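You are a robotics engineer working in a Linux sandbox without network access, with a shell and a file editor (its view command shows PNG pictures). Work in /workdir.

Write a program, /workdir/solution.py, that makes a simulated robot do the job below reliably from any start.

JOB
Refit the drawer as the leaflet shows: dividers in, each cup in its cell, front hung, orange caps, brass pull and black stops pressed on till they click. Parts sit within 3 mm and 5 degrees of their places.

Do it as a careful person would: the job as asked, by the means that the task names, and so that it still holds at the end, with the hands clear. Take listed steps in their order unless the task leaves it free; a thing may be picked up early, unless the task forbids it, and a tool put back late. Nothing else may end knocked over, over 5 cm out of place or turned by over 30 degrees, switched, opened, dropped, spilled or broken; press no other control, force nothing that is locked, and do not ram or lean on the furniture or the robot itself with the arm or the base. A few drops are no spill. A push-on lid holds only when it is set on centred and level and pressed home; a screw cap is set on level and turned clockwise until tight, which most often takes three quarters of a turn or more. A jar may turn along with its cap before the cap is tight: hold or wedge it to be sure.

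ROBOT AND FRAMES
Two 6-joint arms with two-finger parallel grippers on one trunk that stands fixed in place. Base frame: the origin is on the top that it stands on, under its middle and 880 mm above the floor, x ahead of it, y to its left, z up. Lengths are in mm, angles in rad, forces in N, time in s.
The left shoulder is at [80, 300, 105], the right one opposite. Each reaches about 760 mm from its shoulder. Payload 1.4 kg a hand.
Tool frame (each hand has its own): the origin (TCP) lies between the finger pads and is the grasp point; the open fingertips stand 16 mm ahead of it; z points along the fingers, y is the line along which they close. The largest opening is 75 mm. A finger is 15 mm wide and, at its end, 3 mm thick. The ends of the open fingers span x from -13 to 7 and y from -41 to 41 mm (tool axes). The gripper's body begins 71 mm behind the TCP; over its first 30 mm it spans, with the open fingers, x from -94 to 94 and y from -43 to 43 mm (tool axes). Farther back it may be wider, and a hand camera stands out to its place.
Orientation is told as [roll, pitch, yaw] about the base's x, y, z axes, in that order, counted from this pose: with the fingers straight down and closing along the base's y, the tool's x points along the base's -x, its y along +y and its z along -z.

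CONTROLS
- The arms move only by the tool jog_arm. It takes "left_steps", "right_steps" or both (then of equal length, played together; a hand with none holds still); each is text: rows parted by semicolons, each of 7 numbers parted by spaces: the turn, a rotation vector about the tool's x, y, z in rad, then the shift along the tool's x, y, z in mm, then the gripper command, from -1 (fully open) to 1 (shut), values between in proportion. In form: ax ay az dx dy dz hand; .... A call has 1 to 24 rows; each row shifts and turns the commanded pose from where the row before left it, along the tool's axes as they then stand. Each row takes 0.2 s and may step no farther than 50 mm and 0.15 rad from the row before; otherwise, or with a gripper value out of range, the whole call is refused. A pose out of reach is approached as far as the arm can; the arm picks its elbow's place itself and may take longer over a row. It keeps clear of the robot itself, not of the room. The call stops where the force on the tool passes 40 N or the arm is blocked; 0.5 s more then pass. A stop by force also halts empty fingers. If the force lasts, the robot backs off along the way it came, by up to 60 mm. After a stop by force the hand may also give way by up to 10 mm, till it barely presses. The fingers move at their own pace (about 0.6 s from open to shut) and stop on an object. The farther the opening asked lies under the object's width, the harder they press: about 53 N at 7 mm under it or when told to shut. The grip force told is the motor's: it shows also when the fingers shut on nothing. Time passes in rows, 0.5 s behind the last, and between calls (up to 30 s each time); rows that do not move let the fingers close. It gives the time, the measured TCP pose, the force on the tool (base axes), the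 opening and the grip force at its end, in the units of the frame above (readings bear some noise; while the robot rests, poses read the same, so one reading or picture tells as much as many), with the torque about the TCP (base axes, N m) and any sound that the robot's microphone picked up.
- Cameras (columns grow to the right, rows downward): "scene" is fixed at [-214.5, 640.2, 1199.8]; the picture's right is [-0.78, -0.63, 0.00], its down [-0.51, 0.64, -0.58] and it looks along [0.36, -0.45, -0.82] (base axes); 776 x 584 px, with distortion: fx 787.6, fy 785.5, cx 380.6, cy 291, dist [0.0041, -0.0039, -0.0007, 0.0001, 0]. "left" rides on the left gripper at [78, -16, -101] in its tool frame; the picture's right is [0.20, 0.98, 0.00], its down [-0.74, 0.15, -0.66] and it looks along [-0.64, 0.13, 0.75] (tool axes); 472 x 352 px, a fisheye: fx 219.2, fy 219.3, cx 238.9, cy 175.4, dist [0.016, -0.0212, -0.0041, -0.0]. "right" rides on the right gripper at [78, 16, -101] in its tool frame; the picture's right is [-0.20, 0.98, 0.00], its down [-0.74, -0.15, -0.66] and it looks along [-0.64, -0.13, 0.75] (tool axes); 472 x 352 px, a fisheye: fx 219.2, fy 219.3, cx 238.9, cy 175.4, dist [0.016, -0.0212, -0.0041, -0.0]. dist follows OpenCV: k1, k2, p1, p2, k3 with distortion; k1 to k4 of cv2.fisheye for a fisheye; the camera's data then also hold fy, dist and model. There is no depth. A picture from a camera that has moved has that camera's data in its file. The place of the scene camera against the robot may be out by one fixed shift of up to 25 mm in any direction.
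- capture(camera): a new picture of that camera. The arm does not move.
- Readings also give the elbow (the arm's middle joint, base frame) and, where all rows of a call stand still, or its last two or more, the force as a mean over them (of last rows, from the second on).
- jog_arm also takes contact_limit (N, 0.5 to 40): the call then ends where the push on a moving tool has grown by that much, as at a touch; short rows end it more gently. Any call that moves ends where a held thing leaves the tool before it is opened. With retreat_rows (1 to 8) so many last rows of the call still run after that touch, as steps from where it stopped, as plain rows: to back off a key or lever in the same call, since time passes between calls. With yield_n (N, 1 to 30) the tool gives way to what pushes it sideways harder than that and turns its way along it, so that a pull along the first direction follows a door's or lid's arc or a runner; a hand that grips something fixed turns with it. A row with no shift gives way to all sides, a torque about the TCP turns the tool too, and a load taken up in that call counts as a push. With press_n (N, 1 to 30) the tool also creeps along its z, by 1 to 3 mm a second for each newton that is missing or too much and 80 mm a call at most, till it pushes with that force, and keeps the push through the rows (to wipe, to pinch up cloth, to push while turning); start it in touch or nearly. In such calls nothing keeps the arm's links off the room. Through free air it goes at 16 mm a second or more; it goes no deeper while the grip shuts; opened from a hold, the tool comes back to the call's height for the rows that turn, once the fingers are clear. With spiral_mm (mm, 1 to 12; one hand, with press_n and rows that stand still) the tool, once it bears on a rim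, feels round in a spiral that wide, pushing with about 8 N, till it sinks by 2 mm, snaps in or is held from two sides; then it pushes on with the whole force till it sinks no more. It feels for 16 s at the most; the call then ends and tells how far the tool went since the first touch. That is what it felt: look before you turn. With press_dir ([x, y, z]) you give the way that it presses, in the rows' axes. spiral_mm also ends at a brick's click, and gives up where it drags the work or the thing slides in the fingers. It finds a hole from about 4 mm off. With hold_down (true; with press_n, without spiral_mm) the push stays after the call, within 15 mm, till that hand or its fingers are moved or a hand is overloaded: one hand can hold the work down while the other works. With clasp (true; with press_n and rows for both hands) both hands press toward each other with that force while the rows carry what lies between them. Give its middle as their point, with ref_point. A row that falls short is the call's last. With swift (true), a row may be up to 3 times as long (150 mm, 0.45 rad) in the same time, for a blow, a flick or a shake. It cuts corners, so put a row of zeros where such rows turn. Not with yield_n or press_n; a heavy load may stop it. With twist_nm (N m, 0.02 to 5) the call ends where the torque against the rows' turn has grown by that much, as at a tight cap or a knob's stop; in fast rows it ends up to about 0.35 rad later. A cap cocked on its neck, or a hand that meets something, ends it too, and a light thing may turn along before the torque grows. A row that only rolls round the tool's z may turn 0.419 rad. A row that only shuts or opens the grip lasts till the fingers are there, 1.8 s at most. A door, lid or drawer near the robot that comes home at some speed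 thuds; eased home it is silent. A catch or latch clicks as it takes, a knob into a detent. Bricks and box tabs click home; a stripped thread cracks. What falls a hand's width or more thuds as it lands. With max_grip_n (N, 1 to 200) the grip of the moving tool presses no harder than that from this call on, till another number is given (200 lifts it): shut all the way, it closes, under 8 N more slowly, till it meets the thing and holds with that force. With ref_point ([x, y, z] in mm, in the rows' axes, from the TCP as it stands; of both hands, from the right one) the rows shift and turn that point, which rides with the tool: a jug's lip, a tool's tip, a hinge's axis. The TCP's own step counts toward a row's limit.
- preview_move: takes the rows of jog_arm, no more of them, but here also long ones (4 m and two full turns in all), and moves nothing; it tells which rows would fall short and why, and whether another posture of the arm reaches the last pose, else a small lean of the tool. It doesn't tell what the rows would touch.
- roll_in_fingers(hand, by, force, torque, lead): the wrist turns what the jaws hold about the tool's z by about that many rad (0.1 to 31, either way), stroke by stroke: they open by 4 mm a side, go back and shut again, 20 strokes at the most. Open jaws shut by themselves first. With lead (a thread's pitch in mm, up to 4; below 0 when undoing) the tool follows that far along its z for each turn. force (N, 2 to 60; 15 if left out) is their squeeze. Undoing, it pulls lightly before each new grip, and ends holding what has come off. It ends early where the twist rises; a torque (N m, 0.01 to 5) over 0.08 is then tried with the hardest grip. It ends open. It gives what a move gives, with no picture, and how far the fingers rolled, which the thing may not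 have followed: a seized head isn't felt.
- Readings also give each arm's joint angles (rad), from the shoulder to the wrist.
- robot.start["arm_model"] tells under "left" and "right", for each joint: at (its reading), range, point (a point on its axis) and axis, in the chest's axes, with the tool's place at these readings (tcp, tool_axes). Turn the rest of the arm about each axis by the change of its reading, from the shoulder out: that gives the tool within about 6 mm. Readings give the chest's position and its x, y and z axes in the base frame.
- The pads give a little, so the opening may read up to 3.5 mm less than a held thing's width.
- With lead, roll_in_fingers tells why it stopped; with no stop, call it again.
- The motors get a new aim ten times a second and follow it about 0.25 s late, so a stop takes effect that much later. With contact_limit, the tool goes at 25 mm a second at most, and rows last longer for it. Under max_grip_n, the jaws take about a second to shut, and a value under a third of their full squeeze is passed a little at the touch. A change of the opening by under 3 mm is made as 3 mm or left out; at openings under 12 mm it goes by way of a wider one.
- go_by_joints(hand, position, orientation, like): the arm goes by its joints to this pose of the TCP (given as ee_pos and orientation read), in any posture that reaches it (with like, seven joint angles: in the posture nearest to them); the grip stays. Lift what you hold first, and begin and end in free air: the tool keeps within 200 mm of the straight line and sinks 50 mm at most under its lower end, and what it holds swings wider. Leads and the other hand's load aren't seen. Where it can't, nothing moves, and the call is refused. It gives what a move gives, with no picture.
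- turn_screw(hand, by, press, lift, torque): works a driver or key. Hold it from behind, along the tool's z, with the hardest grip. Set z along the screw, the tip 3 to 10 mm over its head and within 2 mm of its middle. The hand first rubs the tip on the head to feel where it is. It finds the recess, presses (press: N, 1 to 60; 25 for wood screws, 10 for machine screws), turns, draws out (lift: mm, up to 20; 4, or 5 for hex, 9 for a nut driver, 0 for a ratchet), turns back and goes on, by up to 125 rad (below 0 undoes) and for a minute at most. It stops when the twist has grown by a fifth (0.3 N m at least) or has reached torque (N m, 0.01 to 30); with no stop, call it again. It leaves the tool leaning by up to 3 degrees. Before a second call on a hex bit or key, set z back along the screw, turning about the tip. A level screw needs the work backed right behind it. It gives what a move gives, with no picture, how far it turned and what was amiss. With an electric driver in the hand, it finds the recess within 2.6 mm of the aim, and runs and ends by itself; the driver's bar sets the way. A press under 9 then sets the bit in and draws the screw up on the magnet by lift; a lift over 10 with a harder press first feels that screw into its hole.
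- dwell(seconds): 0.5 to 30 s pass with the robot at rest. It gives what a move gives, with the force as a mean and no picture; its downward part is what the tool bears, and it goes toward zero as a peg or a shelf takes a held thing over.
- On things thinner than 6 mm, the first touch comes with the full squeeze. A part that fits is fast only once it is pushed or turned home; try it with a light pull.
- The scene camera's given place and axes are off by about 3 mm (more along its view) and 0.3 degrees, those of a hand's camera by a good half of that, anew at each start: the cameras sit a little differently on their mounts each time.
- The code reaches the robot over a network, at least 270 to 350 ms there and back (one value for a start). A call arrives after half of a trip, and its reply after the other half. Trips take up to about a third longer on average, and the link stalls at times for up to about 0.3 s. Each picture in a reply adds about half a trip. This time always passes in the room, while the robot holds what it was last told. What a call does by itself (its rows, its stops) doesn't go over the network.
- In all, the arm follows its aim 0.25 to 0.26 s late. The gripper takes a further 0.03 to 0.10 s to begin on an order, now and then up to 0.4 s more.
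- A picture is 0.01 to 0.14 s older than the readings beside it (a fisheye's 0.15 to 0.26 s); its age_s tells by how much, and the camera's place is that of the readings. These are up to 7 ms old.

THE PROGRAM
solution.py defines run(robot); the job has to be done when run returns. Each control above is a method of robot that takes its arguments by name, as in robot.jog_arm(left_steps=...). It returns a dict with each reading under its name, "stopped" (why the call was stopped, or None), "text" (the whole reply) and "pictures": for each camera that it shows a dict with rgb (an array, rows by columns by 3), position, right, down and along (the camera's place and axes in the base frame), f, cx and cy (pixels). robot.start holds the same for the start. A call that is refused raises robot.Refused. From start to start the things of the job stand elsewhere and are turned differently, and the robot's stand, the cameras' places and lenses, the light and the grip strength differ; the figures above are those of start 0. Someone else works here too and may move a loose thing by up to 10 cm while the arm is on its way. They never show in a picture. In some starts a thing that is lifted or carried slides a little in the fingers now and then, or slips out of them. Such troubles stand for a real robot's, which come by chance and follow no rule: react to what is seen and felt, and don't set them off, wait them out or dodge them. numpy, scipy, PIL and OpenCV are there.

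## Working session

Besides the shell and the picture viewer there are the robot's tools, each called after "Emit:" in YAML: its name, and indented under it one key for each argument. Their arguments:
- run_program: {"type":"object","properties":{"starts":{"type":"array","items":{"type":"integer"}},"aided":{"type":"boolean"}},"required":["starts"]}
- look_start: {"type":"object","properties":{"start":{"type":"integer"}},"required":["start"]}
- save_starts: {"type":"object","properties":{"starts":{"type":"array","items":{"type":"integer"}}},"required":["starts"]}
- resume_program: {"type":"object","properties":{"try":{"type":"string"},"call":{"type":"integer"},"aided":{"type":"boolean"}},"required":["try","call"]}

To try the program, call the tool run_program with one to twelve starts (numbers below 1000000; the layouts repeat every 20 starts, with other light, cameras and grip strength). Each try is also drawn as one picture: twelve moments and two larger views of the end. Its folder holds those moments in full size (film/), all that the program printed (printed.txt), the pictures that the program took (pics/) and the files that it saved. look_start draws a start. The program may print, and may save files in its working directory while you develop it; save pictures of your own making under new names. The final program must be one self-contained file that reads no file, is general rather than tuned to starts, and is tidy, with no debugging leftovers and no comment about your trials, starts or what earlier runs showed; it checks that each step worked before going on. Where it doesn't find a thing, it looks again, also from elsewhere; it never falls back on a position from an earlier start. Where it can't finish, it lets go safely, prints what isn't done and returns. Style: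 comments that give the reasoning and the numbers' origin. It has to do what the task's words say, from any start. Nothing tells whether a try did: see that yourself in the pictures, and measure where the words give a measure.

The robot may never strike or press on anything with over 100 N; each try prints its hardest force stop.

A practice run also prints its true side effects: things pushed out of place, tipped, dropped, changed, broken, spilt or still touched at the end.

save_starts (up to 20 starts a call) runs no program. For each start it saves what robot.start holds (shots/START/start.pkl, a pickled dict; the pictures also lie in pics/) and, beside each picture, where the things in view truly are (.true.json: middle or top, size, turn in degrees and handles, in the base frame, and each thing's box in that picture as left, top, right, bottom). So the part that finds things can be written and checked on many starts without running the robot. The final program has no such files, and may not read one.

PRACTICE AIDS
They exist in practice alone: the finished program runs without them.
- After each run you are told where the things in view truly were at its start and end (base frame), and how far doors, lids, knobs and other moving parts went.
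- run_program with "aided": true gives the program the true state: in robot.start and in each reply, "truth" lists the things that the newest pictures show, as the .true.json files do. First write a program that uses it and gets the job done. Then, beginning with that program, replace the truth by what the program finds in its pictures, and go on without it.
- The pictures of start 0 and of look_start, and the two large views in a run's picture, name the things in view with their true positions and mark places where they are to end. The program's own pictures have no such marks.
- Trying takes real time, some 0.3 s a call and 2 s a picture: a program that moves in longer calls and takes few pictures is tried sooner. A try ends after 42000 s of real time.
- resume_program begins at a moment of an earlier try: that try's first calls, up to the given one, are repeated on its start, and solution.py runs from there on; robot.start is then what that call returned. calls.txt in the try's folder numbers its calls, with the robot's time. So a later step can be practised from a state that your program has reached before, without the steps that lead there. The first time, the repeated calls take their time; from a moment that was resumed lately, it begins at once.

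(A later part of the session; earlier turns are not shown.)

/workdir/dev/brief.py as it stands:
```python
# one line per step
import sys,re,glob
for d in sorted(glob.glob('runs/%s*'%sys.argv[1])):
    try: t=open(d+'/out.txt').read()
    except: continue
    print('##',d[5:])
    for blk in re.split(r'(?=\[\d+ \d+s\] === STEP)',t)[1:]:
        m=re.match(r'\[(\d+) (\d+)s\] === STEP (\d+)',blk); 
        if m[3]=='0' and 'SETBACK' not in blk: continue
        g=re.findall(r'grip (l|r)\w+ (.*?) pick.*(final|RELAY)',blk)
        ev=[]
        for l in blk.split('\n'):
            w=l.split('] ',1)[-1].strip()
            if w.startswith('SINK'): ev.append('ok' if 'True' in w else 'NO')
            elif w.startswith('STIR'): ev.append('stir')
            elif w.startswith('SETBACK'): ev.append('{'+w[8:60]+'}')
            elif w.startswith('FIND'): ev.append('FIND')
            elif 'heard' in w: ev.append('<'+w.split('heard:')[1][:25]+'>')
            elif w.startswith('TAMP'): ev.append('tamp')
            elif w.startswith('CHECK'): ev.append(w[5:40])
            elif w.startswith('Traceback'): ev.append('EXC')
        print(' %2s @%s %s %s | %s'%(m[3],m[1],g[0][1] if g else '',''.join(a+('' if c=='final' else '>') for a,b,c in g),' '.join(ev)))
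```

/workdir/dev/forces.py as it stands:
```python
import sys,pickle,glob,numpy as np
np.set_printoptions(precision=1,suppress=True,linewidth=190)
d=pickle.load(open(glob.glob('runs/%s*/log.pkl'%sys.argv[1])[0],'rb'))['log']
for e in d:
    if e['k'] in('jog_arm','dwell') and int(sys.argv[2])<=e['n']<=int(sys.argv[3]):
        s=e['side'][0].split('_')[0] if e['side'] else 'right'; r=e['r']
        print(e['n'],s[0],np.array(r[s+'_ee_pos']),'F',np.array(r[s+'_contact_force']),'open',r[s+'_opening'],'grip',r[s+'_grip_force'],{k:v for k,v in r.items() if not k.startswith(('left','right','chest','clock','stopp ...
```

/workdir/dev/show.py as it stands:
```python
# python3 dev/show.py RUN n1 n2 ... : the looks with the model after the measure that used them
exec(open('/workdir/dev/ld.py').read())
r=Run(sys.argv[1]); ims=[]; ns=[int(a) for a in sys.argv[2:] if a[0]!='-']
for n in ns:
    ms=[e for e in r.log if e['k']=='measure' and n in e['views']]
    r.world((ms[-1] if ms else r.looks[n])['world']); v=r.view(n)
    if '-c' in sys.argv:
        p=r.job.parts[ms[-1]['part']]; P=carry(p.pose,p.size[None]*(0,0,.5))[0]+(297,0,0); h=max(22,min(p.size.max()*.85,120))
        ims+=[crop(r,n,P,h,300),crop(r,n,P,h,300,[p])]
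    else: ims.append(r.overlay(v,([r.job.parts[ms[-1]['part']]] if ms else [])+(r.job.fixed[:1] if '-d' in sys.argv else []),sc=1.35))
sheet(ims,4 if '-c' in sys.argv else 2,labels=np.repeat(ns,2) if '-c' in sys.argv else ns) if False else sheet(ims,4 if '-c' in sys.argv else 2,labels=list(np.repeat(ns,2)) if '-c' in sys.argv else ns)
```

Emit:
run_program:
  starts: [48,49,50,51,52,53]

```text
start 48: the program ran to its end; ended at 1135 s after 555 calls; force stops 0; side effects: none; picture: runs/020_start48/film.png
truly, at the start (base frame, mm): long divider middle [330.0, 408.0, 34.0], turned 0.0 degrees; long divider middle [330.0, 371.0, 34.0], turned 0.0 degrees; short divider middle [285.0, 334.0, 34.0], turned 0.0 degrees; short divider middle [285.0, 297.0, 34.0], turned 0.0 degrees; short divider middle [285.0, 260.0, 34.0], turned 0.0 degrees; short divider middle [285.0, 223.0, 34.0], turned 0.0 degrees; sage drawer front panel middle [340.0, -393.0, 62.0], turned 0.0 degrees; red insert cup middle [315.0, -309.0, 42.0], turned -90.0 degrees; blue insert cup middle [315.0, -227.0, 42.0], turned -90.0 degrees; yellow insert cup middle [407.0, -244.0, 42.0], turned -90.0 degrees; white insert cup middle [407.0, -326.0, 42.0], turned -90.0 degrees; brass edge pull middle [183.0, -292.0, 30.0], turned -90.0 degrees; locking cap middle [250.0, -213.0, 24.0], turned -90.0 degrees; rubber stop middle [250.0, -306.0, 23.0], turned -90.0 degrees; locking cap middle [250.0, -259.0, 24.0], turned -90.0 degrees; rubber stop middle [193.0, -213.0, 23.0], turned -90.0 degrees
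truly, at the end (base frame, mm): long divider middle [331.0, 0.0, 48.0], turned -90.0 degrees; long divider middle [263.0, 0.0, 48.0], turned -90.0 degrees; short divider middle [297.0, -90.0, 48.0], turned 0.0 degrees; short divider middle [297.0, 30.0, 48.0], turned 0.0 degrees; short divider middle [297.0, 90.0, 48.0], turned 0.0 degrees; short divider middle [297.0, -30.0, 48.0], turned 0.0 degrees; sage drawer front panel middle [319.0, -366.0, 62.0], turned -96.0 degrees; red insert cup middle [296.0, 59.0, 56.0], turned -90.0 degrees; blue insert cup middle [365.0, -1.0, 56.0], turned -90.0 degrees; yellow insert cup middle [297.0, -61.0, 56.0], turned -90.0 degrees; white insert cup middle [230.0, -2.0, 56.0], turned -90.0 degrees; brass edge pull middle [183.0, -292.0, 30.0], turned -90.0 degrees; locking cap middle [250.0, -213.0, 24.0], turned -90.0 degrees; rubber stop middle [250.0, -306.0, 23.0], turned -90.0 degrees; locking cap middle [250.0, -259.0, 24.0], turned -90.0 degrees; rubber stop middle [193.0, -213.0, 23.0], turned -90.0 degrees
Trying again, since the right arm finds no clear way.
Trying again, since the right arm stopped: stopped in row 4 (right hand): the held thing left the tool; the commanded pose is now the measured one.
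Trying again, since the front cannot be found.
step 11 AttributeError: 'float' object has no attribute 'astype'

start 49: the program ran to its end; ended at 1563 s after 781 calls; force stops 0; side effects: none; picture: runs/020_start49/film.png
truly, at the start (base frame, mm): long divider middle [330.0, 408.0, 34.0], turned 0.0 degrees; long divider middle [330.0, 371.0, 34.0], turned 0.0 degrees; short divider middle [285.0, 334.0, 34.0], turned 0.0 degrees; short divider middle [285.0, 297.0, 34.0], turned 0.0 degrees; short divider middle [285.0, 260.0, 34.0], turned 0.0 degrees; short divider middle [285.0, 223.0, 34.0], turned 0.0 degrees; sage drawer front panel middle [340.0, -393.0, 62.0], turned 0.0 degrees; red insert cup middle [315.0, -309.0, 42.0], turned -90.0 degrees; blue insert cup middle [315.0, -227.0, 42.0], turned -90.0 degrees; yellow insert cup middle [407.0, -244.0, 42.0], turned -90.0 degrees; white insert cup middle [407.0, -326.0, 42.0], turned -90.0 degrees; brass edge pull middle [183.0, -292.0, 30.0], turned -90.0 degrees; locking cap middle [239.0, -222.0, 24.0], turned 65.0 degrees; rubber stop middle [250.0, -306.0, 23.0], turned -90.0 degrees; locking cap middle [250.0, -259.0, 24.0], turned -90.0 degrees; rubber stop middle [193.0, -213.0, 23.0], turned -90.0 degrees
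truly, at the end (base frame, mm): long divider middle [331.0, 0.0, 48.0], turned -90.0 degrees; long divider middle [263.0, 0.0, 48.0], turned -90.0 degrees; short divider middle [297.0, -31.0, 48.0], turned 0.0 degrees; short divider middle [297.0, 90.0, 48.0], turned 0.0 degrees; short divider middle [297.0, 30.0, 48.0], turned 0.0 degrees; short divider middle [297.0, -91.0, 48.0], turned 0.0 degrees; sage drawer front panel middle [194.0, -1.0, 74.0], turned -90.0 degrees; red insert cup middle [296.0, 59.0, 56.0], turned -90.0 degrees; blue insert cup middle [364.0, -1.0, 56.0], turned -90.0 degrees; yellow insert cup middle [296.0, -61.0, 56.0], turned -91.0 degrees; white insert cup middle [228.0, -1.0, 56.0], turned -90.0 degrees; brass edge pull middle [183.0, -292.0, 30.0], turned -90.0 degrees; locking cap middle [210.0, 126.0, 97.0], turned 86.0 degrees; rubber stop middle [250.0, -306.0, 23.0], turned -90.0 degrees; locking cap middle [210.0, -126.0, 97.0], turned -15.0 degrees; rubber stop middle [193.0, -213.0, 23.0], turned -90.0 degrees
Trying again, since the front does not go in.
Trying again, since the orange cap is not where it was.
Trying again, since the left arm finds no place to look from.
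Trying again, since the right arm stopped: stopped in row 3 (right hand): the arm was blocked; the commanded pose is now the measured one.
Trying again, since no grip on the orange cap can be reached.
Trying again, since the right arm stopped: no reach.
Trying again, since no grip on the brass pull can be reached.
Trying again, since no grip on the brass pull can be reached.
Trying again, since no grip on the brass pull can be reached.
Trying again, since no grip on the brass pull can be reached.
Trying again, since no grip on the brass pull can be reached.
Trying again, since no grip on the brass pull can be reached.
Trying again, since no grip on the brass pull can be reached.
Trying again, since no grip on the brass pull can be reached.
Trying again, since no grip on the brass pull can be reached.
step 14 <run_path>.Setback: the brass pull is not in its place

start 50: the program ran to its end; ended at 1402 s after 668 calls; force stops 1, the hardest at 40 N; side effects: dr lock0 is still touched; picture: runs/020_start50/film.png
truly, at the start (base frame, mm): long divider middle [330.0, 408.0, 34.0], turned 0.0 degrees; long divider middle [330.0, 371.0, 34.0], turned 0.0 degrees; short divider middle [285.0, 334.0, 34.0], turned 0.0 degrees; short divider middle [285.0, 297.0, 34.0], turned 0.0 degrees; short divider middle [285.0, 260.0, 34.0], turned 0.0 degrees; short divider middle [285.0, 223.0, 34.0], turned 0.0 degrees; sage drawer front panel middle [340.0, -393.0, 62.0], turned 0.0 degrees; red insert cup middle [315.0, -309.0, 42.0], turned -90.0 degrees; blue insert cup middle [315.0, -227.0, 42.0], turned -90.0 degrees; yellow insert cup middle [407.0, -244.0, 42.0], turned -90.0 degrees; white insert cup middle [407.0, -326.0, 42.0], turned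 -90.0 degrees; brass edge pull middle [183.0, -292.0, 30.0], turned -90.0 degrees; locking cap middle [250.0, -213.0, 24.0], turned -90.0 degrees; rubber stop middle [250.0, -306.0, 23.0], turned -90.0 degrees; locking cap middle [250.0, -259.0, 24.0], turned -90.0 degrees; rubber stop middle [195.0, -199.0, 23.0], turned -26.0 degrees
truly, at the end (base frame, mm): long divider middle [330.0, 1.0, 48.0], turned -90.0 degrees; long divider middle [262.0, 1.0, 48.0], turned -90.0 degrees; short divider middle [296.0, -89.0, 48.0], turned 0.0 degrees; short divider middle [296.0, -30.0, 48.0], turned 0.0 degrees; short divider middle [296.0, 30.0, 48.0], turned 0.0 degrees; short divider middle [297.0, 90.0, 48.0], turned 0.0 degrees; sage drawer front panel middle [192.0, 0.0, 74.0], turned -90.0 degrees; red insert cup middle [295.0, 60.0, 56.0], turned -90.0 degrees; blue insert cup middle [363.0, -1.0, 56.0], turned -90.0 degrees; yellow insert cup middle [295.0, -61.0, 56.0], turned -90.0 degrees; white insert cup middle [230.0, -1.0, 56.0], turned -90.0 degrees; brass edge pull middle [183.0, -292.0, 30.0], turned -90.0 degrees; locking cap middle [209.0, 119.0, 127.0], turned -2.0 degrees; locking cap middle [209.0, -125.0, 97.0], turned -72.0 degrees; maple drawer carcass middle [296.0, 1.0, 62.0], turned -90.0 degrees; drawer work board middle [385.0, 0.0, 31.0], turned -90.0 degrees
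Trying again, since the right arm stopped: stopped in row 5 (right hand): the force on the tool passed its limit at 40 N (the readings are from after the stop); the commanded pose is now the measured one.
Trying again, since the left arm finds no clear way.
Trying again, since the orange cap does not go in.
Trying again, since no grip on the orange cap can be reached.
Trying again, since no grip on the orange cap can be reached.
Trying again, since no grip on the orange cap can be reached.
Trying again, since no grip on the orange cap can be reached.
Trying again, since no grip on the orange cap can be reached.
Trying again, since no grip on the orange cap can be reached.
Trying again, since no grip on the orange cap can be reached.
step 13 <run_path>.Setback: the orange cap is not in its place

start 51: the program ran to its end; ended at 1335 s after 662 calls; force stops 0; side effects: none; picture: runs/020_start51/film.png
truly, at the start (base frame, mm): long divider middle [330.0, 408.0, 34.0], turned 0.0 degrees; long divider middle [330.0, 371.0, 34.0], turned 0.0 degrees; short divider middle [285.0, 334.0, 34.0], turned 0.0 degrees; short divider middle [285.0, 297.0, 34.0], turned 0.0 degrees; short divider middle [285.0, 260.0, 34.0], turned 0.0 degrees; short divider middle [285.0, 223.0, 34.0], turned 0.0 degrees; sage drawer front panel middle [340.0, -393.0, 62.0], turned 0.0 degrees; red insert cup middle [315.0, -309.0, 42.0], turned -90.0 degrees; blue insert cup middle [315.0, -227.0, 42.0], turned -90.0 degrees; yellow insert cup middle [407.0, -244.0, 42.0], turned -90.0 degrees; white insert cup middle [407.0, -326.0, 42.0], turned -90.0 degrees; brass edge pull middle [183.0, -292.0, 30.0], turned -90.0 degrees; locking cap middle [250.0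, -213.0, 24.0], turned -90.0 degrees; rubber stop middle [243.0, -298.0, 23.0], turned -41.0 degrees; locking cap middle [250.0, -259.0, 24.0], turned -90.0 degrees; drawer work board middle [385.0, 0.0, 31.0], turned -90.0 degrees
truly, at the end (base frame, mm): long divider middle [331.0, 0.0, 48.0], turned -90.0 degrees; long divider middle [263.0, 0.0, 48.0], turned -90.0 degrees; short divider middle [297.0, -90.0, 48.0], turned 0.0 degrees; short divider middle [297.0, 30.0, 48.0], turned 0.0 degrees; short divider middle [297.0, 90.0, 48.0], turned 0.0 degrees; short divider middle [297.0, -30.0, 48.0], turned 0.0 degrees; sage drawer front panel middle [193.0, -1.0, 74.0], turned -90.0 degrees; red insert cup middle [297.0, 59.0, 56.0], turned -90.0 degrees; blue insert cup middle [363.0, -1.0, 56.0], turned -90.0 degrees; yellow insert cup middle [296.0, -61.0, 56.0], turned -90.0 degrees; white insert cup middle [229.0, -2.0, 56.0], turned -90.0 degrees; brass edge pull middle [183.0, -292.0, 30.0], turned -90.0 degrees; locking cap middle [210.0, 126.0, 97.0], turned 1.0 degrees; rubber stop middle [243.0, -298.0, 23.0], turned -41.0 degrees; locking cap middle [210.0, -126.0, 97.0], turned -49.0 degrees; rubber stop middle [193.0, -213.0, 23.0], turned -90.0 degrees
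Trying again, since the right arm cannot reach.
Trying again, since the left arm finds no clear way.
Trying again, since the right arm stopped: no reach.
Trying again, since no grip on the brass pull can be reached.
Trying again, since no grip on the brass pull can be reached.
Trying again, since no grip on the brass pull can be reached.
Trying again, since no grip on the brass pull can be reached.
Trying again, since no grip on the brass pull can be reached.
Trying again, since no grip on the brass pull can be reached.
Trying again, since no grip on the brass pull can be reached.
Trying again, since no grip on the brass pull can be reached.
Trying again, since no grip on the brass pull can be reached.
step 14 <run_path>.Setback: the brass pull is not in its place

start 52: the program ran to its end; ended at 950 s after 400 calls; force stops 0; side effects: dr rail1 is still touched; picture: runs/020_start52/film.png
truly, at the start (base frame, mm): long divider middle [330.0, 408.0, 34.0], turned 0.0 degrees; long divider middle [330.0, 371.0, 34.0], turned 0.0 degrees; short divider middle [285.0, 334.0, 34.0], turned 0.0 degrees; short divider middle [285.0, 297.0, 34.0], turned 0.0 degrees; short divider middle [285.0, 260.0, 34.0], turned 0.0 degrees; short divider middle [285.0, 223.0, 34.0], turned 0.0 degrees; sage drawer front panel middle [340.0, -393.0, 62.0], turned 0.0 degrees; red insert cup middle [315.0, -309.0, 42.0], turned -90.0 degrees; blue insert cup middle [315.0, -227.0, 42.0], turned -90.0 degrees; yellow insert cup middle [407.0, -244.0, 42.0], turned -90.0 degrees; white insert cup middle [407.0, -326.0, 42.0], turned -90.0 degrees; brass edge pull middle [183.0, -292.0, 30.0], turned -90.0 degrees; locking cap middle [250.0, -213.0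, 24.0], turned -90.0 degrees; rubber stop middle [250.0, -306.0, 23.0], turned -90.0 degrees; locking cap middle [250.0, -259.0, 24.0], turned -90.0 degrees; rubber stop middle [193.0, -213.0, 23.0], turned -90.0 degrees
truly, at the end (base frame, mm): long divider middle [323.0, 10.0, 58.0], turned -89.0 degrees; long divider middle [261.0, -3.0, 137.0], turned -91.0 degrees; short divider middle [285.0, 334.0, 34.0], turned 0.0 degrees; short divider middle [285.0, 297.0, 34.0], turned 0.0 degrees; short divider middle [285.0, 260.0, 34.0], turned 0.0 degrees; short divider middle [285.0, 223.0, 34.0], turned 0.0 degrees; sage drawer front panel middle [340.0, -393.0, 62.0], turned 0.0 degrees; red insert cup middle [315.0, -309.0, 42.0], turned -90.0 degrees; blue insert cup middle [315.0, -227.0, 42.0], turned -90.0 degrees; yellow insert cup middle [407.0, -244.0, 42.0], turned -90.0 degrees; brass edge pull middle [183.0, -292.0, 30.0], turned -90.0 degrees; locking cap middle [250.0, -213.0, 24.0], turned -90.0 degrees; rubber stop middle [250.0, -306.0, 23.0], turned -90.0 degrees; locking cap middle [250.0, -259.0, 24.0], turned -90.0 degrees; rubber stop middle [193.0, -213.0, 23.0], turned -90.0 degrees; maple drawer carcass middle [289.0, 9.0, 72.0], turned -89.0 degrees
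Trying again, since the long divider does not go in.
Trying again, since the long divider does not go in.
Trying again, since the long divider does not go in.
Trying again, since the long divider does not go in.
Trying again, since no grip on the long divider can be reached.
Trying again, since no grip on the long divider can be reached.
Trying again, since no grip on the long divider can be reached.
Trying again, since no grip on the long divider can be reached.
Trying again, since no grip on the long divider can be reached.
step 2 <run_path>.Setback: the long divider is not in its place

start 53: the program ran to its end; ended at 1676 s after 821 calls; force stops 0; side effects: none; picture: runs/020_start53/film.png
truly, at the start (base frame, mm): long divider middle [330.0, 408.0, 34.0], turned 0.0 degrees; long divider middle [330.0, 371.0, 34.0], turned 0.0 degrees; short divider middle [285.0, 334.0, 34.0], turned 0.0 degrees; short divider middle [285.0, 297.0, 34.0], turned 0.0 degrees; short divider middle [285.0, 260.0, 34.0], turned 0.0 degrees; short divider middle [285.0, 223.0, 34.0], turned 0.0 degrees; sage drawer front panel middle [340.0, -393.0, 62.0], turned 0.0 degrees; red insert cup middle [315.0, -309.0, 42.0], turned -90.0 degrees; blue insert cup middle [315.0, -227.0, 42.0], turned -90.0 degrees; yellow insert cup middle [407.0, -244.0, 42.0], turned -90.0 degrees; white insert cup middle [407.0, -326.0, 42.0], turned -90.0 degrees; brass edge pull middle [183.0, -292.0, 30.0], turned -90.0 degrees; locking cap middle [250.0, -213.0, 24.0], turned -90.0 degrees; rubber stop middle [250.0, -306.0, 23.0], turned -90.0 degrees; locking cap middle [232.0, -271.0, 24.0], turned 127.0 degrees; rubber stop middle [193.0, -213.0, 23.0],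 turned -90.0 degrees
truly, at the end (base frame, mm): long divider middle [331.0, 0.0, 48.0], turned -90.0 degrees; long divider middle [263.0, 0.0, 48.0], turned -90.0 degrees; short divider middle [297.0, -90.0, 48.0], turned 0.0 degrees; short divider middle [297.0, -30.0, 48.0], turned 0.0 degrees; short divider middle [297.0, 30.0, 48.0], turned 0.0 degrees; short divider middle [296.0, 90.0, 48.0], turned 0.0 degrees; sage drawer front panel middle [193.0, 0.0, 74.0], turned -90.0 degrees; red insert cup middle [297.0, 58.0, 56.0], turned -89.0 degrees; blue insert cup middle [363.0, -1.0, 56.0], turned -90.0 degrees; yellow insert cup middle [296.0, -61.0, 56.0], turned -90.0 degrees; white insert cup middle [228.0, -2.0, 56.0], turned -90.0 degrees; brass edge pull middle [168.0, 0.0, 112.0], turned -90.0 degrees; locking cap middle [210.0, -126.0, 97.0], turned -136.0 degrees; rubber stop middle [247.0, -310.0, 23.0], turned -91.0 degrees; locking cap middle [210.0, 126.0, 97.0], turned -118.0 degrees; rubber stop middle [193.0, -213.0, 23.0], turned -90.0 degrees
Trying again, since the fingers missed the black stop.
Trying again, since the right arm stopped: no reach.
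Trying again, since the fingers missed the black stop.
Trying again, since the fingers missed the black stop.
Trying again, since the fingers missed the black stop.
Trying again, since the fingers missed the black stop.
Trying again, since the fingers missed the black stop.
Trying again, since the fingers missed the black stop.
Trying again, since the fingers missed the black stop.
Trying again, since the fingers missed the black stop.
step 15 <run_path>.Setback: the black stop is not in its place
```

```bash
cd /workdir && python3 dev/brief.py 020 | grep -v "| ok  yes$" | sed 's/{no grip on the \([a-z ]*\) can be reached}/{NG}/g' | cut -c1-260; awk '/STEP 2/{f=1} f' runs/020_start52/out.txt | cut -c1-170 | grep -v " look \|opening\|ALIGN" | head -32
```

```text
## 020_start48
  3 @135 short divider l | stir ok  yes
  4 @180 short divider l | stir NO stir NO stir ok  yes
  5 @248 short divider l | stir ok  yes
  6 @291 short divider l | stir ok  yes
  8 @371 red cup r | stir ok  yes
  9 @411 yellow cup r | stir ok  yes
 11 @493 front r>rr | {the right arm finds no clear way} {the right arm stopped: stopped in row 4 (right hand)} FIND {the front cannot be found} FIND EXC
## 020_start49
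  7 @292 blue cup r | stir ok  yes
  9 @375 yellow cup r | stir ok  yes
 10 @413 white cup r | stir ok  yes
 11 @453 front r>rr | stir NO stir NO stir NO stir stir NO {the front does not go in} ok  yes
 12 @576 orange cap rr | {the orange cap is not where it was} FIND ok < snap>  yes
 13 @631 orange cap rrr>l | {the left arm finds no place to look from} ok {the right arm stopped: stopped in row 3 (right hand)} {NG} ok < snap | stops so far: 1>  yes
 14 @748 brass pull r | {the right arm stopped: no reach} {NG} {NG} {NG} {NG} {NG} {NG} {NG} {NG} {NG} EXC
## 020_start50
  4 @167 short divider l | stir ok  yes
  7 @287 blue cup r | stir ok  yes
 12 @506 orange cap r | stir ok < snap>  yes
 13 @543 orange cap rr | stir ok {the right arm stopped: stopped in row 5 (right hand)} {the left arm finds no clear way} stir NO stir NO stir NO stir NO {the orange cap does not go in} {NG} {NG} {NG} {NG} {NG} {NG} {NG} EXC
## 020_start51
  7 @293 blue cup r | stir ok  yes
 12 @510 orange cap r | stir ok < snap>  yes
 13 @550 orange cap rr>l | {the right arm cannot reach} {the left arm finds no clear way} ok < snap>  yes
 14 @638 brass pull r | {the right arm stopped: no reach} {NG} {NG} {NG} {NG} {NG} {NG} {NG} {NG} {NG} EXC
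## 020_start52
  2 @85 long divider lll>rr | stir NO stir stir NO stir NO stir NO {the long divider does not go in} stir NO stir NO stir NO stir NO {the long divider does not go in} stir stir NO stir stir NO stir stir NO stir NO {the long divider does not go in} stir NO stir
## 020_start53
  2 @85 long divider l | stir ok  yes
  7 @283 blue cup r | stir ok  yes
  8 @323 red cup r | stir ok  yes
  9 @363 yellow cup r | stir ok  yes
 12 @494 orange cap r | ok < snap>  yes
 13 @532 orange cap r | ok < snap>  yes
 14 @576 brass pull r | ok < snap>  yes
 15 @618 black stop rrrrrrrrrr | {the fingers missed the black stop} FIND {the right arm stopped: no reach} {the fingers missed the black stop} FIND {the fingers missed the black stop} FIND {the fingers missed the black stop} FIND {the fingers missed the black
[85 182s] === STEP 2 real 367
[86 182s] route l to [297.1 298.3 162. ] [-0.3 -6.2 -0. ] ok
[88 188s] route r to [ 298.7 -298.8  157.9] [ 0.3 -6.2  0. ] ok
[90 194s] grip left long divider pick [329.3 371.   42.6] [ -0.  -10.5   0.1] w 6 place [263.   0.  57.] [  0.  -10.3 -90. ] final
[90 194s] PICK long divider
[92 196s]  route l to [329.3 371.   87.6] [ -0.  -10.5   0.1] ok
[95 201s]  search long divider 1 fit 0.35 moved [-0.54  0.03  0.    0.15  0.14 -0.  ] at [328.8 371.1  15.6] [-0.  -0.2  0.1]
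[99 212s] INSERT
[100 212s]  route l to [263.  -0. 145.] [ -0.   -8.1 -90. ] ok
[102 219s]  measure long divider 1 fit 0.43 moved [ 0.5  -1.62  0.2  -6.96 -3.22 -6.52] at [261.7  -0.1 118. ] [  0.2   1.7 -90.2]
[104 221s]  route r to [ 416.3 -122.8  170.4] [  0.  -32.9  89.8] ok
[110 231s]   measure long divider 2 fit 0.55 moved [-0.14  0.26  1.09 11.63 -2.26  2.87] at [263.3   1.1  99.5] [ -0.2   2.7 -90.1]
[112 240s]   follow l push 0 err [ 3 -2 -6 12  9  8] xyz [-0.9  1.4  2.3  8.1 -3.8  5.6] z 81.1 Fz 3
[113 242s]   follow l push 1.5 err [ 6 -8  2  0  8 11] xyz [-1.4  0.   2.1  0.  -8.   5.8] z 70.5 Fz 3
[114 245s]   follow l push 1.5 err [ 5 -4  4 -1  6  9] xyz [-1.5  0.   0.6  1.7 -4.1  4.8] z 57.0 Fz 4
[115 248s]   follow l push 1.5 err [  5 -19 -25  32   6   9] xyz [-1.5  0.1 12.5 -5.8 -8.9  4.5] z 55.8 Fz 14
[115 248s]   STIR
[117 256s]    follow l push 2 err [ -1  -5   7 -13  -5  -2] xyz [  0.3  -1.5  -0.1 -12.1  -1.9  -2.7] z 53.7 Fz 0
[117 256s]  SINK False offset [ 0.37 -1.81 23.66] [21.8  21.82 25.5  25.51]
[122 263s]   measure long divider 2 fit 0.31 moved [  0.23  -3.25   1.51   8.07  -4.37 -15.72] at [262.3  -2.   98.2] [  0.2   2.7 -90.7]
[122 263s]   search long divider 2 fit 0.49 moved [ -0.2    7.11  -0.42 178.39  -1.22   9.73] at [262.1   5.1  97.8] [  0.2  12.9 -90.2]
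[125 268s]   measure long divider 2 fit 0.52 moved [-0.15  0.33  0.17 -0.75  3.52  2.98] at [262.6   1.8  96.7] [  0.1   2.3 -89.6]
[127 277s]   follow l push 0 err [ 2 -3 -6 11  8  5] xyz [-0.5  1.3  2.3  6.2 -3.6  4.8] z 81.1 Fz 4
[128 279s]   follow l push 1.5 err [ 6  1  1 -1  9  7] xyz [-1.  -0.2 -0.7  6.1 -3.6  3.4] z 67.4 Fz 3
[129 282s]   follow l push 1.5 err [ 5 -3 -7  8  8  6] xyz [-0.8 -0.2  2.4  3.9 -4.5  3. ] z 56.7 Fz 8
[130 284s]   follow l push 1.5 err [  2 -20 -25  33   0   6] xyz [ -1.1  -0.5  12.6 -10.1  -4.8   3.2] z 55.9 Fz 13
[130 284s]   STIR
[132 292s]    follow l push 2 err [ -1   2  12 -20  -4  -6] xyz [ 0.8 -1.2 -3.2 -6.8 -3.  -6.3] z 51.3 Fz -1
[133 295s]   follow l push 1.5 err [ -2 -21 -20  24  -4  -2] xyz [  0.3  -0.8  11.9 -15.9  -7.7  -1.5] z 50.3 Fz 15
[133 295s]   STIR
[135 303s]    follow l push 2 err [ -1 -11  12 -18  -4  -5] xyz [  0.8  -1.    1.1 -15.9  -9.1  -4.7] z 50.8 Fz 2
[135 303s]  SINK False offset [ 1.   -1.43 20.83] [18.37 18.43 23.22 23.28]
```

```bash
cd /workdir && python3 dev/show.py 020_start52 109 110 124 125 -d; python3 dev/forces.py 020_start52 110 122; grep "look" runs/020_start52/out.txt | sed -n '22,34p' | cut -c1-150
```

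```text
111 l [261.5  -4.2 114.5] F [ 1.7 -4.8  4.3] open 5.2 grip 56.4 {}
112 l [261.3  -3.9 113.3] F [ 1.3 -4.1  3.4] open 5.2 grip 55.9 {}
113 l [260.9  -3.  102.7] F [ 0.2 -4.2  3.2] open 5.2 grip 55.9 {}
114 l [260.6  -3.2  88.7] F [-1.2 -2.5  4.2] open 5.2 grip 56.1 {}
115 l [260.5  -3.2  87.5] F [ 0.  -2.1 13.8] open 5.2 grip 55.8 {}
116 l [261.   -4.7  84.9] F [ 2.3 -2.5  1.8] open 5.2 grip 55.6 {}
117 l [262.6  -4.   85.6] F [-2.   2.7  0.3] open 5.2 grip 55.9 {}
118 l [261.3  -5.1  86. ] F [ 0.8 -1.1  0.9] open 5.2 grip 55.7 {}
119 l [263.3  -3.7 133.2] F [-0.9  2.2 -1.1] open 5.2 grip 55.9 {}
120 l [261.9  -1.8 128.3] F [ 1.5 -3.2  0.7] open 5.2 grip 56.0 {}
[84 182s]  look l [0.5] 1 innov [-0.3  -0.2   0.5   0.01  0.17  0.21]
[85 182s]  look r [0.51] 1 innov [ 0.27  1.17  1.93  9.87 -4.96  3.9 ]
[95 201s]  look l [0.49] 1 innov [ 0.04  0.63 -0.09 -1.89 -2.16  0.32]
[102 219s]  look l [0.44] 1 innov [ 0.26 -0.03  0.57 -0.09 -1.43 -0.43]
[107 227s]  look r [0.58] 1 innov [ 0.87  1.06 -1.12  2.8   4.58  2.84]
[109 231s]   look l [0.44] 1 innov [ 0.47 -0.14 -0.18 -1.61  3.21 -2.23]
[110 231s]   look r [0.57] 1 innov [ 0.37  0.43  0.06  1.   -0.49  0.69]
[121 263s]   look l [0.46] 1 innov [ 0.26 -0.19 -0.19 -0.21  1.35  0.29]
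[122 263s]   look r [0.55] 1 innov [ 1.87  2.03  0.66  4.65 -6.25  5.11]
[124 268s]   look l [0.44] 1 innov [-0.12 -0.2   0.78 -0.97 -3.17  0.78]
[125 268s]   look r [0.56] 1 innov [ 0.35  0.48 -0.08  1.06 -1.04  1.18]
[139 310s]   look l [0.17, 0.17, 0.17] 7 innov [ 0.04 -0.01 -0.18  0.67  0.36  0.07]
[140 310s]   look r [0.23, 0.23, 0.24] 7 innov [ 1.16  1.07 -0.08  2.78 -2.03  2.87]
```

View /workdir/v/a.png

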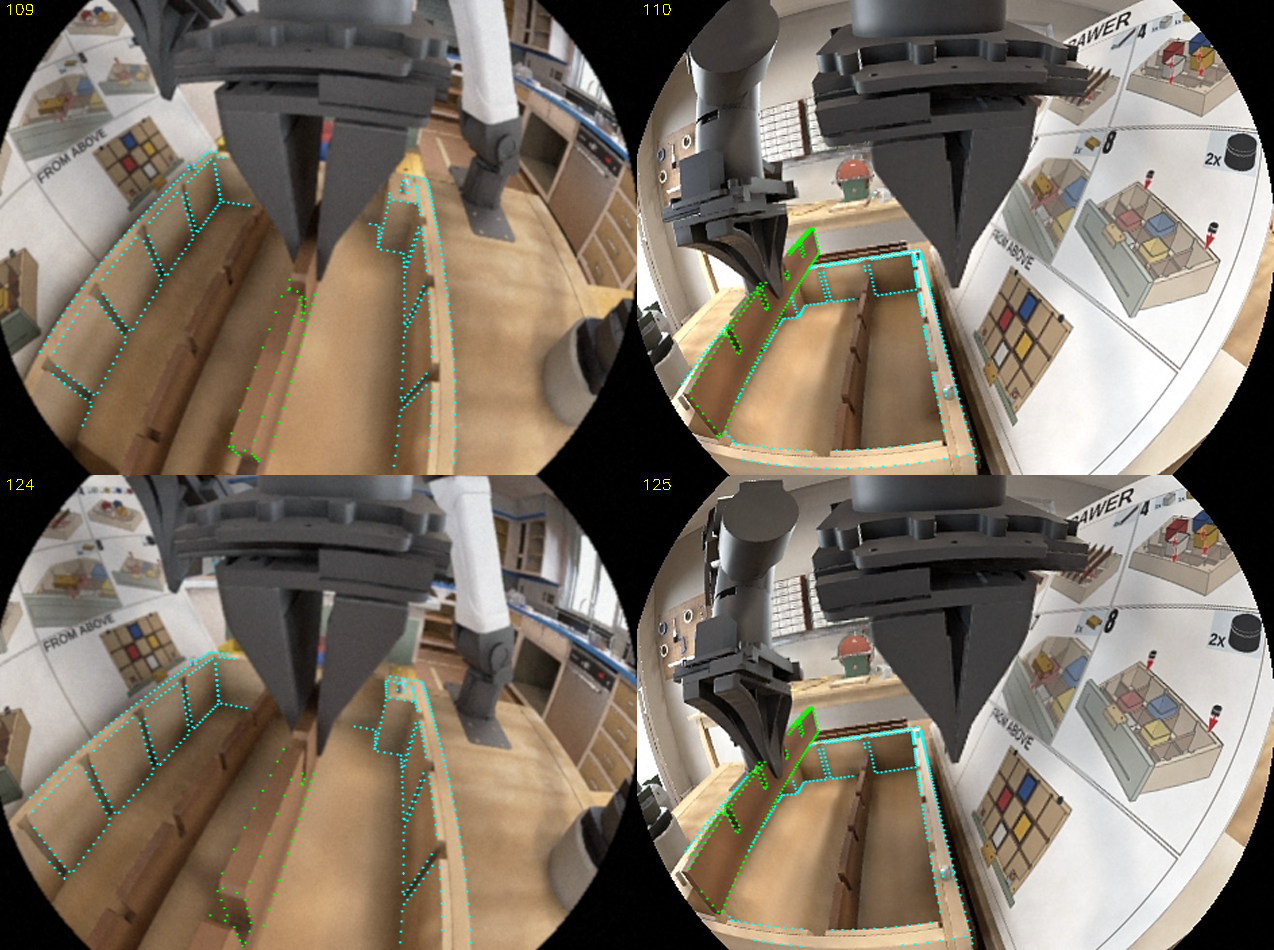

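```bash
cd /workdir && cat > dev/lg.sh <<'E'
#!/bin/bash
# lg.sh RUN from to [extra grep -v]
awk -v a=$2 -v b=$3 '{n=substr($1,2)+0} n>=a&&n<=b&&substr($1,1,1)=="["' runs/$1*/out.txt | grep -v " look \|ALIGN\|RELEASE\|PICK\|INSERT${4:+\\|$4}" | sed -E 's/^\[([0-9]+) [0-9]+s\] +/\1 /; s/ +/ /g; s/\[ /[/g; s/ \]/]/g; s/(\.[0-9])[0-9]([] ])/\1\2/g; s/right hand out of reach, approached as far as the arm can://' | cut -c1-${W:-170}
E
chmod +x dev/lg.sh; dev/lg.sh 020_start48 513 540; echo; dev/lg.sh 020_start49 486 520;  echo; dev/lg.sh 020_start53 618 632
```

```text
514 opening r 27 -> 26.8
516 search front 1 fit 0.3 moved [-0.4 0.5 0.4 -0.5 1.0 -2.6] at [301.3 -366.7 16.4] [-0. 0.1 -6.8]
517 route r to [296. -299.1 157.5] [0.3 -5.6 0.1] ok
519 grip right front pick [301.4 -366.7 94.4] [0.1 0. 83.2] w 18 place [176. 0. 107.] [0. -0. 90.] final
520 opening r 38 -> 37.8
521 route r to [301.4 -366.7 137.4] [0.1 0. 83.2] ok
524 search front 1 fit 0.4 moved [0.2 5.4 0.1 4.0 2.6 -0.] at [301.6 -361.3 16.5] [0.2 0.2 -6.8]
527 opening r 0 -> 17.8
529 <preview_move> None right hand would fall short: row 11, 16, 17 (row 11: joint 4 at its end (1 is at the shoulder); short by 28.0 mm and 0.087 rad; another posture of
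529 route r to [154. -0.8 137.9] [-0. 0.1 90.] NONE
529 SETBACK the right arm finds no clear way
530 grip right front pick [300.1 -362.2 141.7] [0.4 -0.1 83.2] w 18 place [176. -0.8 106.7] [0. 0.1 90.] final
531 route r to [154. -0.8 137.9] [-0. 0.1 90.] ok
532 <jog_arm> stopped in row 4 (right hand): the held thing left the tool; the commanded pose is now the measured one stopped in row 4 (right hand): the held thing left t
532 SETBACK the right arm stopped: stopped in row 4 (right hand): the held thing left the tool; the commanded pose is now the measured one
533 route r to [295.9 -298.6 157.1] [0.4 -5.5 0.2] ok
535 FIND front
536 route r to [329.2 -309.9 161.7] [-0. -6.6 9.4] ok
539 route r to [364. -390.9 156.4] [0. -15.5 51.1] ok

487 opening r 0 -> 17.8
489 route r to [154. -1.1 137.] [-0. 0.2 90.] ok
492 measure front 1 fit 0.4 moved [-0.1 -1.3 0.8 -24.6 -0.3 0.5] at [151.3 -0.7 63.7] [-0.4 0.1 -0.1]
493 opening l 0 -> 0.0
494 route l to [320.3 35.5 139.] [0. 16.5 74.2] ok
500 measure front 2 fit 0.5 moved [-0.3 -0.9 -0.5 -13.3 5.7 4.6] at [169.5 -2.5 47.6] [-0.6 0.6 0.5]
503 measure front 2 fit 0.4 moved [-0.0 0.5 -0.5 3.8 -0.6 -0.6] at [171.7 -0.2 49.7] [0.6 -0.1 0.1]
506 measure front 2 fit 0.4 moved [0.2 -0.1 0.4 0.4 -0.6 -1.8] at [173.1 0.7 51.5] [0.7 -0.5 -0.1]
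509 measure front 2 fit 0.4 moved [0. -0.8 2.1 -17.8 3.2 2.3] at [172.8 -0.6 53.7] [-0.3 -0.2 0.1]
510 follow r push 0 err [4 -9 -15 26 -3 -1] xyz [-2.7 -2.2 6.7 -1.5 3.8 5.8] z 41.9 Fz 6
510 STIR
512 follow r push 2 err [-4 -11 -3 7 -15 -5] xyz [-1.3 -0.8 4.1 11.5 11.9 1.9] z 43.3 Fz 0
512 SINK False offset [-2.2 0.0 14.3] [12.3 16.5 12.1 16.3]
517 measure front 2 fit 0.4 moved [-0.0 -1.1 -1.7 -14.9 0.2 -1.9] at [172.9 -0.3 49.6] [-0.2 -0. -0.1]
518 follow r push 0 err [2 -11 -13 19 -9 -2] xyz [-2.5 -0.8 6.6 7.9 6.8 4.8] z 41.8 Fz 3
518 STIR
520 follow r push 2 err [-3 -10 7 8 -8 0] xyz [-1.7 -3.5 1.5 -2.1 9.4 -1.9] z 41.8 Fz -4
520 SINK False offset [-2.4 -3.6 12.8] [13.2 12.5 13.1 12.3]

618 search brass pull 2 fit 0.5 moved [0.0 1.9 3.2 10.3 -6.1 -5.0] at [168.3 0.4 104.1] [0.1 -0.3 -0.3]
618 CHECK yes
618 === STEP 15 real 2354
619 route l to [295.3 300.6 159.2] [-0.5 -6.1 -0.1] ok
621 route r to [296.6 -299.6 158.] [0.2 -5.4 0.1] ok
623 grip right black stop pick [247.1 -304.6 34.9] [0.1 -17.1 -34.1] w 18 place [403.4 -122.8 105.8] [0. -17.2 60.] final
624 opening r 38 -> 37.7
625 route r to [247.1 -304.6 64.9] [0.1 -17.1 -34.1] ok
628 search black stop 1 fit 0.6 moved [-0.3 0.3 -0.2 -3.0 -0.0 -188.8] at [249.4 -306. 14.7] [-0.1 0. -14.9]
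631 opening r 0 -> 13.4
631 SETBACK the fingers missed the black stop
632 opening r 22.4 -> 22.5
```

```bash
cd /workdir && dev/lg.sh 020_start49 631 690 "opening\|route . to .29[0-9]"; echo; dev/lg.sh 020_start50 543 600 "opening\|route . to .29[0-9]"; echo;  W=220 dev/lg.sh 020_start49 748 768 "opening\|route . to .29[0-9]"
```

```text
631 search orange cap 2 fit 0.5 moved [0.1 -0.0 1.7 -22.9 -3.3 6.5] at [211.2 -125.3 89.6] [-0.5 1.1 90.3]
631 CHECK yes
631 === STEP 13 real 2413
635 route r to [294.6 -301. 156.6] [-0.1 -5.6 -0.] ok
637 grip right orange cap pick [235.3 -221.1 36.7] [-0. -17.3 -7.9] w 16 place [210. 122.7 108.6] [0. -17.2 90.] final
639 route r to [235.3 -221.1 68.7] [-0. -17.3 -7.9] ok
642 search orange cap 1 fit 0.4 moved [0.6 -0.5 -0.5 -5.0 -5.4 -303.2] at [239.1 -222.2 16.2] [-0.2 -0.5 -25.2]
648 route r to [210. 123.5 151.6] [0. -17.3 90.] ok
651 measure orange cap 1 fit 0.4 moved [-0.0 0.8 0.4 2.7 -0.3 -0.0] at [204.8 125.3 134.2] [-0. -0.5 90.1]
653 <preview_move> None left hand would fall short: row 9, 10, 11, 12, 13, 14, 15, 16, 17, 18, 19, 20, 21, 22 (row 9: the arm would meet the other arm; short by 5.0 mm an
653 route l to [48.5 209.2 180.9] [0. -30.3 -93.4] NONE
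654 <preview_move> None left hand would fall short: row 7, 8, 9, 10, 11, 12, 13, 14, 15, 16, 17, 18, 19, 20, 21, 22 (row 7: the arm would meet the other arm; short by 33.
654 route l to [26.6 141.5 175.2] [0. -32.3 -81.1] NONE
655 <preview_move> None left hand would fall short: row 10, 11, 12, 13, 14, 15, 16, 17, 18, 19, 20, 21, 22 (row 10: the arm would meet the other arm; short by 13.0 mm and
655 route l to [-5.6 154.1 188.5] [0. -23.1 -89.9] NONE
656 <preview_move> None left hand would fall short: row 12, 13, 14, 15 (row 12: the arm would meet the other arm; short by 21.0 mm and 0.105 rad; another posture of the a
656 route l to [12.1 163.5 113.9] [0. -25.4 -68.1] NONE
657 <preview_move> None left hand would fall short: row 4, 5, 6, 7, 8, 9, 10, 11, 12, 13, 14, 15, 16, 17, 18, 19, 20, 21, 22 (row 4: the arm would meet the other arm; sho
657 route l to [31.7 174.7 164.] [-0. -36.6 -71.8] NONE
658 route l to [-12.2 230.8 143.4] [0. -23.1 -101.6] ok
659 <preview_move> None left hand would fall short: row 8, 9, 10, 11, 12, 13, 14 (row 8: joint 4 at its end (1 is at the shoulder); short by 20.0 mm and 0.122 rad; anothe
660 route l to [-29.9 176.5 147.5] [-0. -27.4 -84.5] ok
661 <preview_move> None left hand would fall short: row 9, 10, 11, 12, 13, 14 (row 9: the arm can't take that pose from this posture; short by 18.0 mm and 0.0 rad; anothe
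662 grip right orange cap pick [204.8 121.8 154.4] [-0. -17.6 90.1] w 16 place [210. 122.7 108.8] [0. -17.1 90.] final
663 route r to [210. 122.7 151.2] [0. -17.1 90.] ok
665 measure orange cap 1 fit 0.4 moved [-0.1 0.3 -0.1 5.6 0.0 0.0] at [204.6 126.5 134.2] [-0. -0.9 90.2]
667 route l to [17.7 145.6 167.3] [0. -23. -90.5] ok
668 <preview_move> None left hand would fall short: row 7, 8, 9, 10, 11, 12, 13, 14 (row 7: the arm can't take that pose from this posture; short by 56.0 mm and 0.262 rad
669 route l to [21.6 138.6 180.6] [0. -36.3 -89.4] ok
676 measure orange cap 2 fit 0.4 moved [0.5 -0.3 0.1 8.8 -0.1 -0.0] at [205.2 124.9 100.2] [-0. 0.1 90.]
676 search orange cap 2 fit 0.5 moved [0.6 0.5 -0.2 107.0 10.2 -4.4] at [205.8 125.5 100.] [0.6 -6. 89.7]
680 measure orange cap 2 fit 0.5 moved [-0.7 0.6 -0.1 10.4 0.5 0.1] at [210. 126.2 102.7] [0.2 -0.6 89.9]
682 follow r push 0 err [-1 -3 8 -11 -3 2] xyz [0.3 1.3 -0.5 7.1 0.8 -2.] z 92.5 Fz 2
682 SINK True offset [0.3 1.3 3.9] [3.9 3.9]
682 PRESS
683 follow r push 6 err [-1 -9 14 -16 -3 1] xyz [0.3 1.1 0.2 10.3 -0.2 -1.9] z 88.8 Fz 7
684 follow r push 10 err [-1 -1 6 -11 -5 1] xyz [0.1 1.5 -1.1 6.8 3. -1.6] z 87.5 Fz 4
685 follow r push 14 err [-1 -1 8 -12 -5 1] xyz [0.1 1.7 -1.4 7. 2.9 -1.6] z 87.2 Fz 8
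686 follow r push 18 err [-1 0 7 -11 -6 1] xyz [-0.2 1.5 -2. 4.8 4.8 -1.5] z 86.7 Fz 11
687 follow r push 22 err [-1 5 2 -8 -7 1] xyz [-0.3 1.8 -2.7 2.8 6.8 -1.3] z 85.9 Fz 16
688 follow r push 26 err [-1 4 8 -8 -7 1] xyz [-0.6 0.9 -3.5 -0.9 8. -1.3] z 85.1 Fz 14
689 follow r push 30 err [-1 8 1 -7 -8 1] xyz [-0.5 1.7 -3.8 -0.2 8.7 -1.2] z 84.8 Fz 19
690 follow r push 34 err [-1 8 9 -7 -13 1] xyz [-1.6 0.6 -5.6 -6.1 15.4 -0.4] z 83.0 Fz 24

543 search orange cap 2 fit 0.5 moved [1.3 1.1 -2.2 -3.9 45.1 18.7] at [211.7 -124.6 88.6] [1.1 2.1 31.1]
543 CHECK yes
543 === STEP 13 real 1975
547 route r to [296.1 -298.3 156.4] [0.3 -5.8 0.] ok
549 grip right orange cap pick [246.9 -214.7 37.3] [-0. -17.5 33.5] w 16 place [210. 122.7 108.6] [0. -17.2 90.] final
551 route r to [246.9 -214.7 69.3] [-0. -17.5 33.5] ok
554 search orange cap 1 fit 0.4 moved [0.5 -0.1 -0.7 6.3 5.1 135.6] at [250.2 -213. 16.6] [0.5 -0. 11.3]
559 route r to [210. 123.6 151.4] [-0. -17.1 90.] ok
561 measure orange cap 1 fit 0.3 moved [-0.0 0.6 -0.4 -0.7 0.1 0.0] at [204.7 124.7 136.1] [0.1 -0.4 60.2]
561 search orange cap 1 fit 0.4 moved [0.6 3.1 -3.0 -18.1 -7.2 -7.3] at [205.4 127.8 133.1] [-0.8 0.3 59.8]
563 route l to [44.3 169.2 202.4] [0. -24.3 -91.2] ok
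570 measure orange cap 2 fit 0.3 moved [0.3 0.4 -0.0 -0.7 -0.3 -0.1] at [208.1 125.3 101.6] [-0. 0.5 59.7]
570 search orange cap 2 fit 0.4 moved [-0.0 -1.3 0.8 -80.2 -12.6 2.6] at [208. 124. 102.4] [-3. 4.1 59.7]
573 measure orange cap 2 fit 0.5 moved [-0.1 1.0 -0.9 -10.1 0.0 0.2] at [209.1 127.1 102.9] [-0.2 0.3 60.1]
574 follow r push 0 err [-1 -6 -1 1 0 1] xyz [0.3 -0.3 3. 5.8 -1.7 -2.4] z 96.0 Fz 1
574 STIR
576 follow r push 2 err [-2 0 2 17 0 -2] xyz [-0.8 -4.7 -1.3 -17.7 6.4 -0.5] z 91.6 Fz -3
576 SINK True offset [-0.8 -4.9 3.0] [3.0 3.0]
576 PRESS
577 follow r push 6 err [-1 1 0 38 2 1] xyz [-2.8 -8.7 -2.1 -36.7 13.3 -3.4] z 86.2 Fz 7
578 follow r push 10 err [-1 1 2 36 2 1] xyz [-2.8 -8.8 -2.7 -37. 13.4 -3.4] z 85.6 Fz 7
579 follow r push 14 err [-1 3 1 38 3 1] xyz [-2.8 -9. -2.9 -39.3 13.7 -3.7] z 85.3 Fz 9
580 follow r push 18 err [-1 3 1 40 5 1] xyz [-2.6 -9.4 -3.4 -42.2 13. -4.4] z 84.9 Fz 14
581 follow r push 22 err [-1 3 5 38 6 1] xyz [-2.5 -9.8 -4.4 -44.3 12.4 -4.9] z 83.8 Fz 18
582 follow r push 26 err [-1 10 -6 53 6 -1] xyz [-2.9 -11. -4.6 -54.5 15.7 -2.7] z 83.5 Fz 19
583 follow r push 30 err [-1 8 10 48 11 -1] xyz [-3.1 -13.5 -8. -63.7 15. -4.3] z 80.1 Fz 25
584 <jog_arm> stopped in row 5 (right hand): the force on the tool passed its limit at 40 N (the readings are from after the stop); the commanded pose is now the measured
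584 SETBACK the right arm stopped: stopped in row 5 (right hand): the force on the tool passed its limit at 40 N (the readings are from after the stop); the commanded pos
585 <jog_arm> None stops so far: 1, the hardest at 40 N
586 <preview_move> None left hand would fall short: row 17, 18, 19, 20, 21, 22 (row 17: the arm would meet the other arm; short by 22.0 mm and 0.105 rad; another posture 
586 SETBACK the left arm finds no clear way
588 <jog_arm> None stops so far: 1, the hardest at 40 N
589 <jog_arm> None stops so far: 1, the hardest at 40 N
590 grip right orange cap pick [206.8 91.6 137.6] [2.2 -14.9 88.8] w 16 place [209.7 117.2 111.8] [1.2 -23.5 89.9] final
591 route r to [209.7 117.2 154.2] [1.2 -23.5 89.9] ok
592 <go_by_joints> None stops so far: 1, the hardest at 40 N
593 <jog_arm> None stops so far: 1, the hardest at 40 N
594 measure orange cap 1 fit 0.1 moved [0.0 -0.8 -1.3 -1.9 -0.1 -0.0] at [212.9 124.8 128.3] [-0.4 0.2 59.5]
594 search orange cap 1 fit 0.2 moved [-0.2 -4.9 -0.8 -31.5 4.9 10.7] at [212.7 119.8 127.5] [-1. 1.9 60.1]
594 search orange cap 1 fit 0.5 moved [-0.4 5.6 8.1 -432.7 1.2 2.2] at [212.3 125.5 135.6] [-14.1 23.2 57.3]
595 <jog_arm> None stops so far: 1, the hardest at 40 N
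596 route l to [375.9 245.5 158.2] [0. -5.8 -83.6] ok
598 <jog_arm> None stops so far: 1, the hardest at 40 N
600 <jog_arm> None stops so far: 1, the hardest at 40 N

748 search orange cap 2 fit 0.5 moved [1.7 0.2 2.1 -9.2 7.4 -4.1] at [211.7 126.7 89.1] [0. 0.7 -0.3]
748 CHECK yes
748 === STEP 14 real 2867
750 <jog_arm> None stops so far: 1
751 route r to [294.8 -300.3 157.] [-0.1 -5.7 -0.] ok
752 <jog_arm> None stops so far: 1
753 grip right brass pull pick [182.5 -293.7 39.9] [0.1 -8.4 90.] w 40.4 place [169.2 -1.3 120.9] [0. -8.6 90.] final
754 <jog_arm> None stops so far: 1
755 route r to [182.5 -293.7 74.6] [0.1 -8.4 90.] ok
756 <jog_arm> None stops so far: 1
757 <jog_arm> None stops so far: 1
758 search brass pull 1 fit 0.4 moved [0.1 0.5 -0.2 0.3 -0.7 -4.8] at [182.6 -291.9 22.7] [-0.2 0. -0.3]
759 <jog_arm> None  row 1 (row 1: the arm would meet the robot's body; short by 15.0 mm and 0.052 rad) | stops so far: 1
759 SETBACK the right arm stopped: no reach
760 <jog_arm> None stops so far: 1
761 route r to [294.5 -301.3 156.6] [-0.1 -5.7 0.3] ok
762 <go_by_joints> None stops so far: 1
763 <jog_arm> None stops so far: 1
764 <preview_move> None right hand would fall short: row 2 (row 2: the arm would meet the robot's body; short by 21.0 mm and 0.0 rad; another posture of the arm reaches the last pose)
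765 <preview_move> None right hand would fall short: row 2 (row 2: the arm would meet the robot's body; short by 20.0 mm and 0.0 rad; another posture of the arm reaches the last pose)
765 SETBACK no grip on the brass pull can be reached
766 <preview_move> None right hand would fall short: row 2 (row 2: the arm would meet the robot's body; short by 21.0 mm and 0.0 rad; another posture of the arm reaches the last pose)
767 <preview_move> None right hand would fall short: row 2 (row 2: the arm would meet the robot's body; short by 20.0 mm and 0.0 rad; another posture of the arm reaches the last pose)
767 SETBACK no grip on the brass pull can be reached
768 <preview_move> None right hand would fall short: row 2 (row 2: the arm would meet the robot's body; short by 21.0 mm and 0.0 rad; another posture of the arm reaches the last pose)
```

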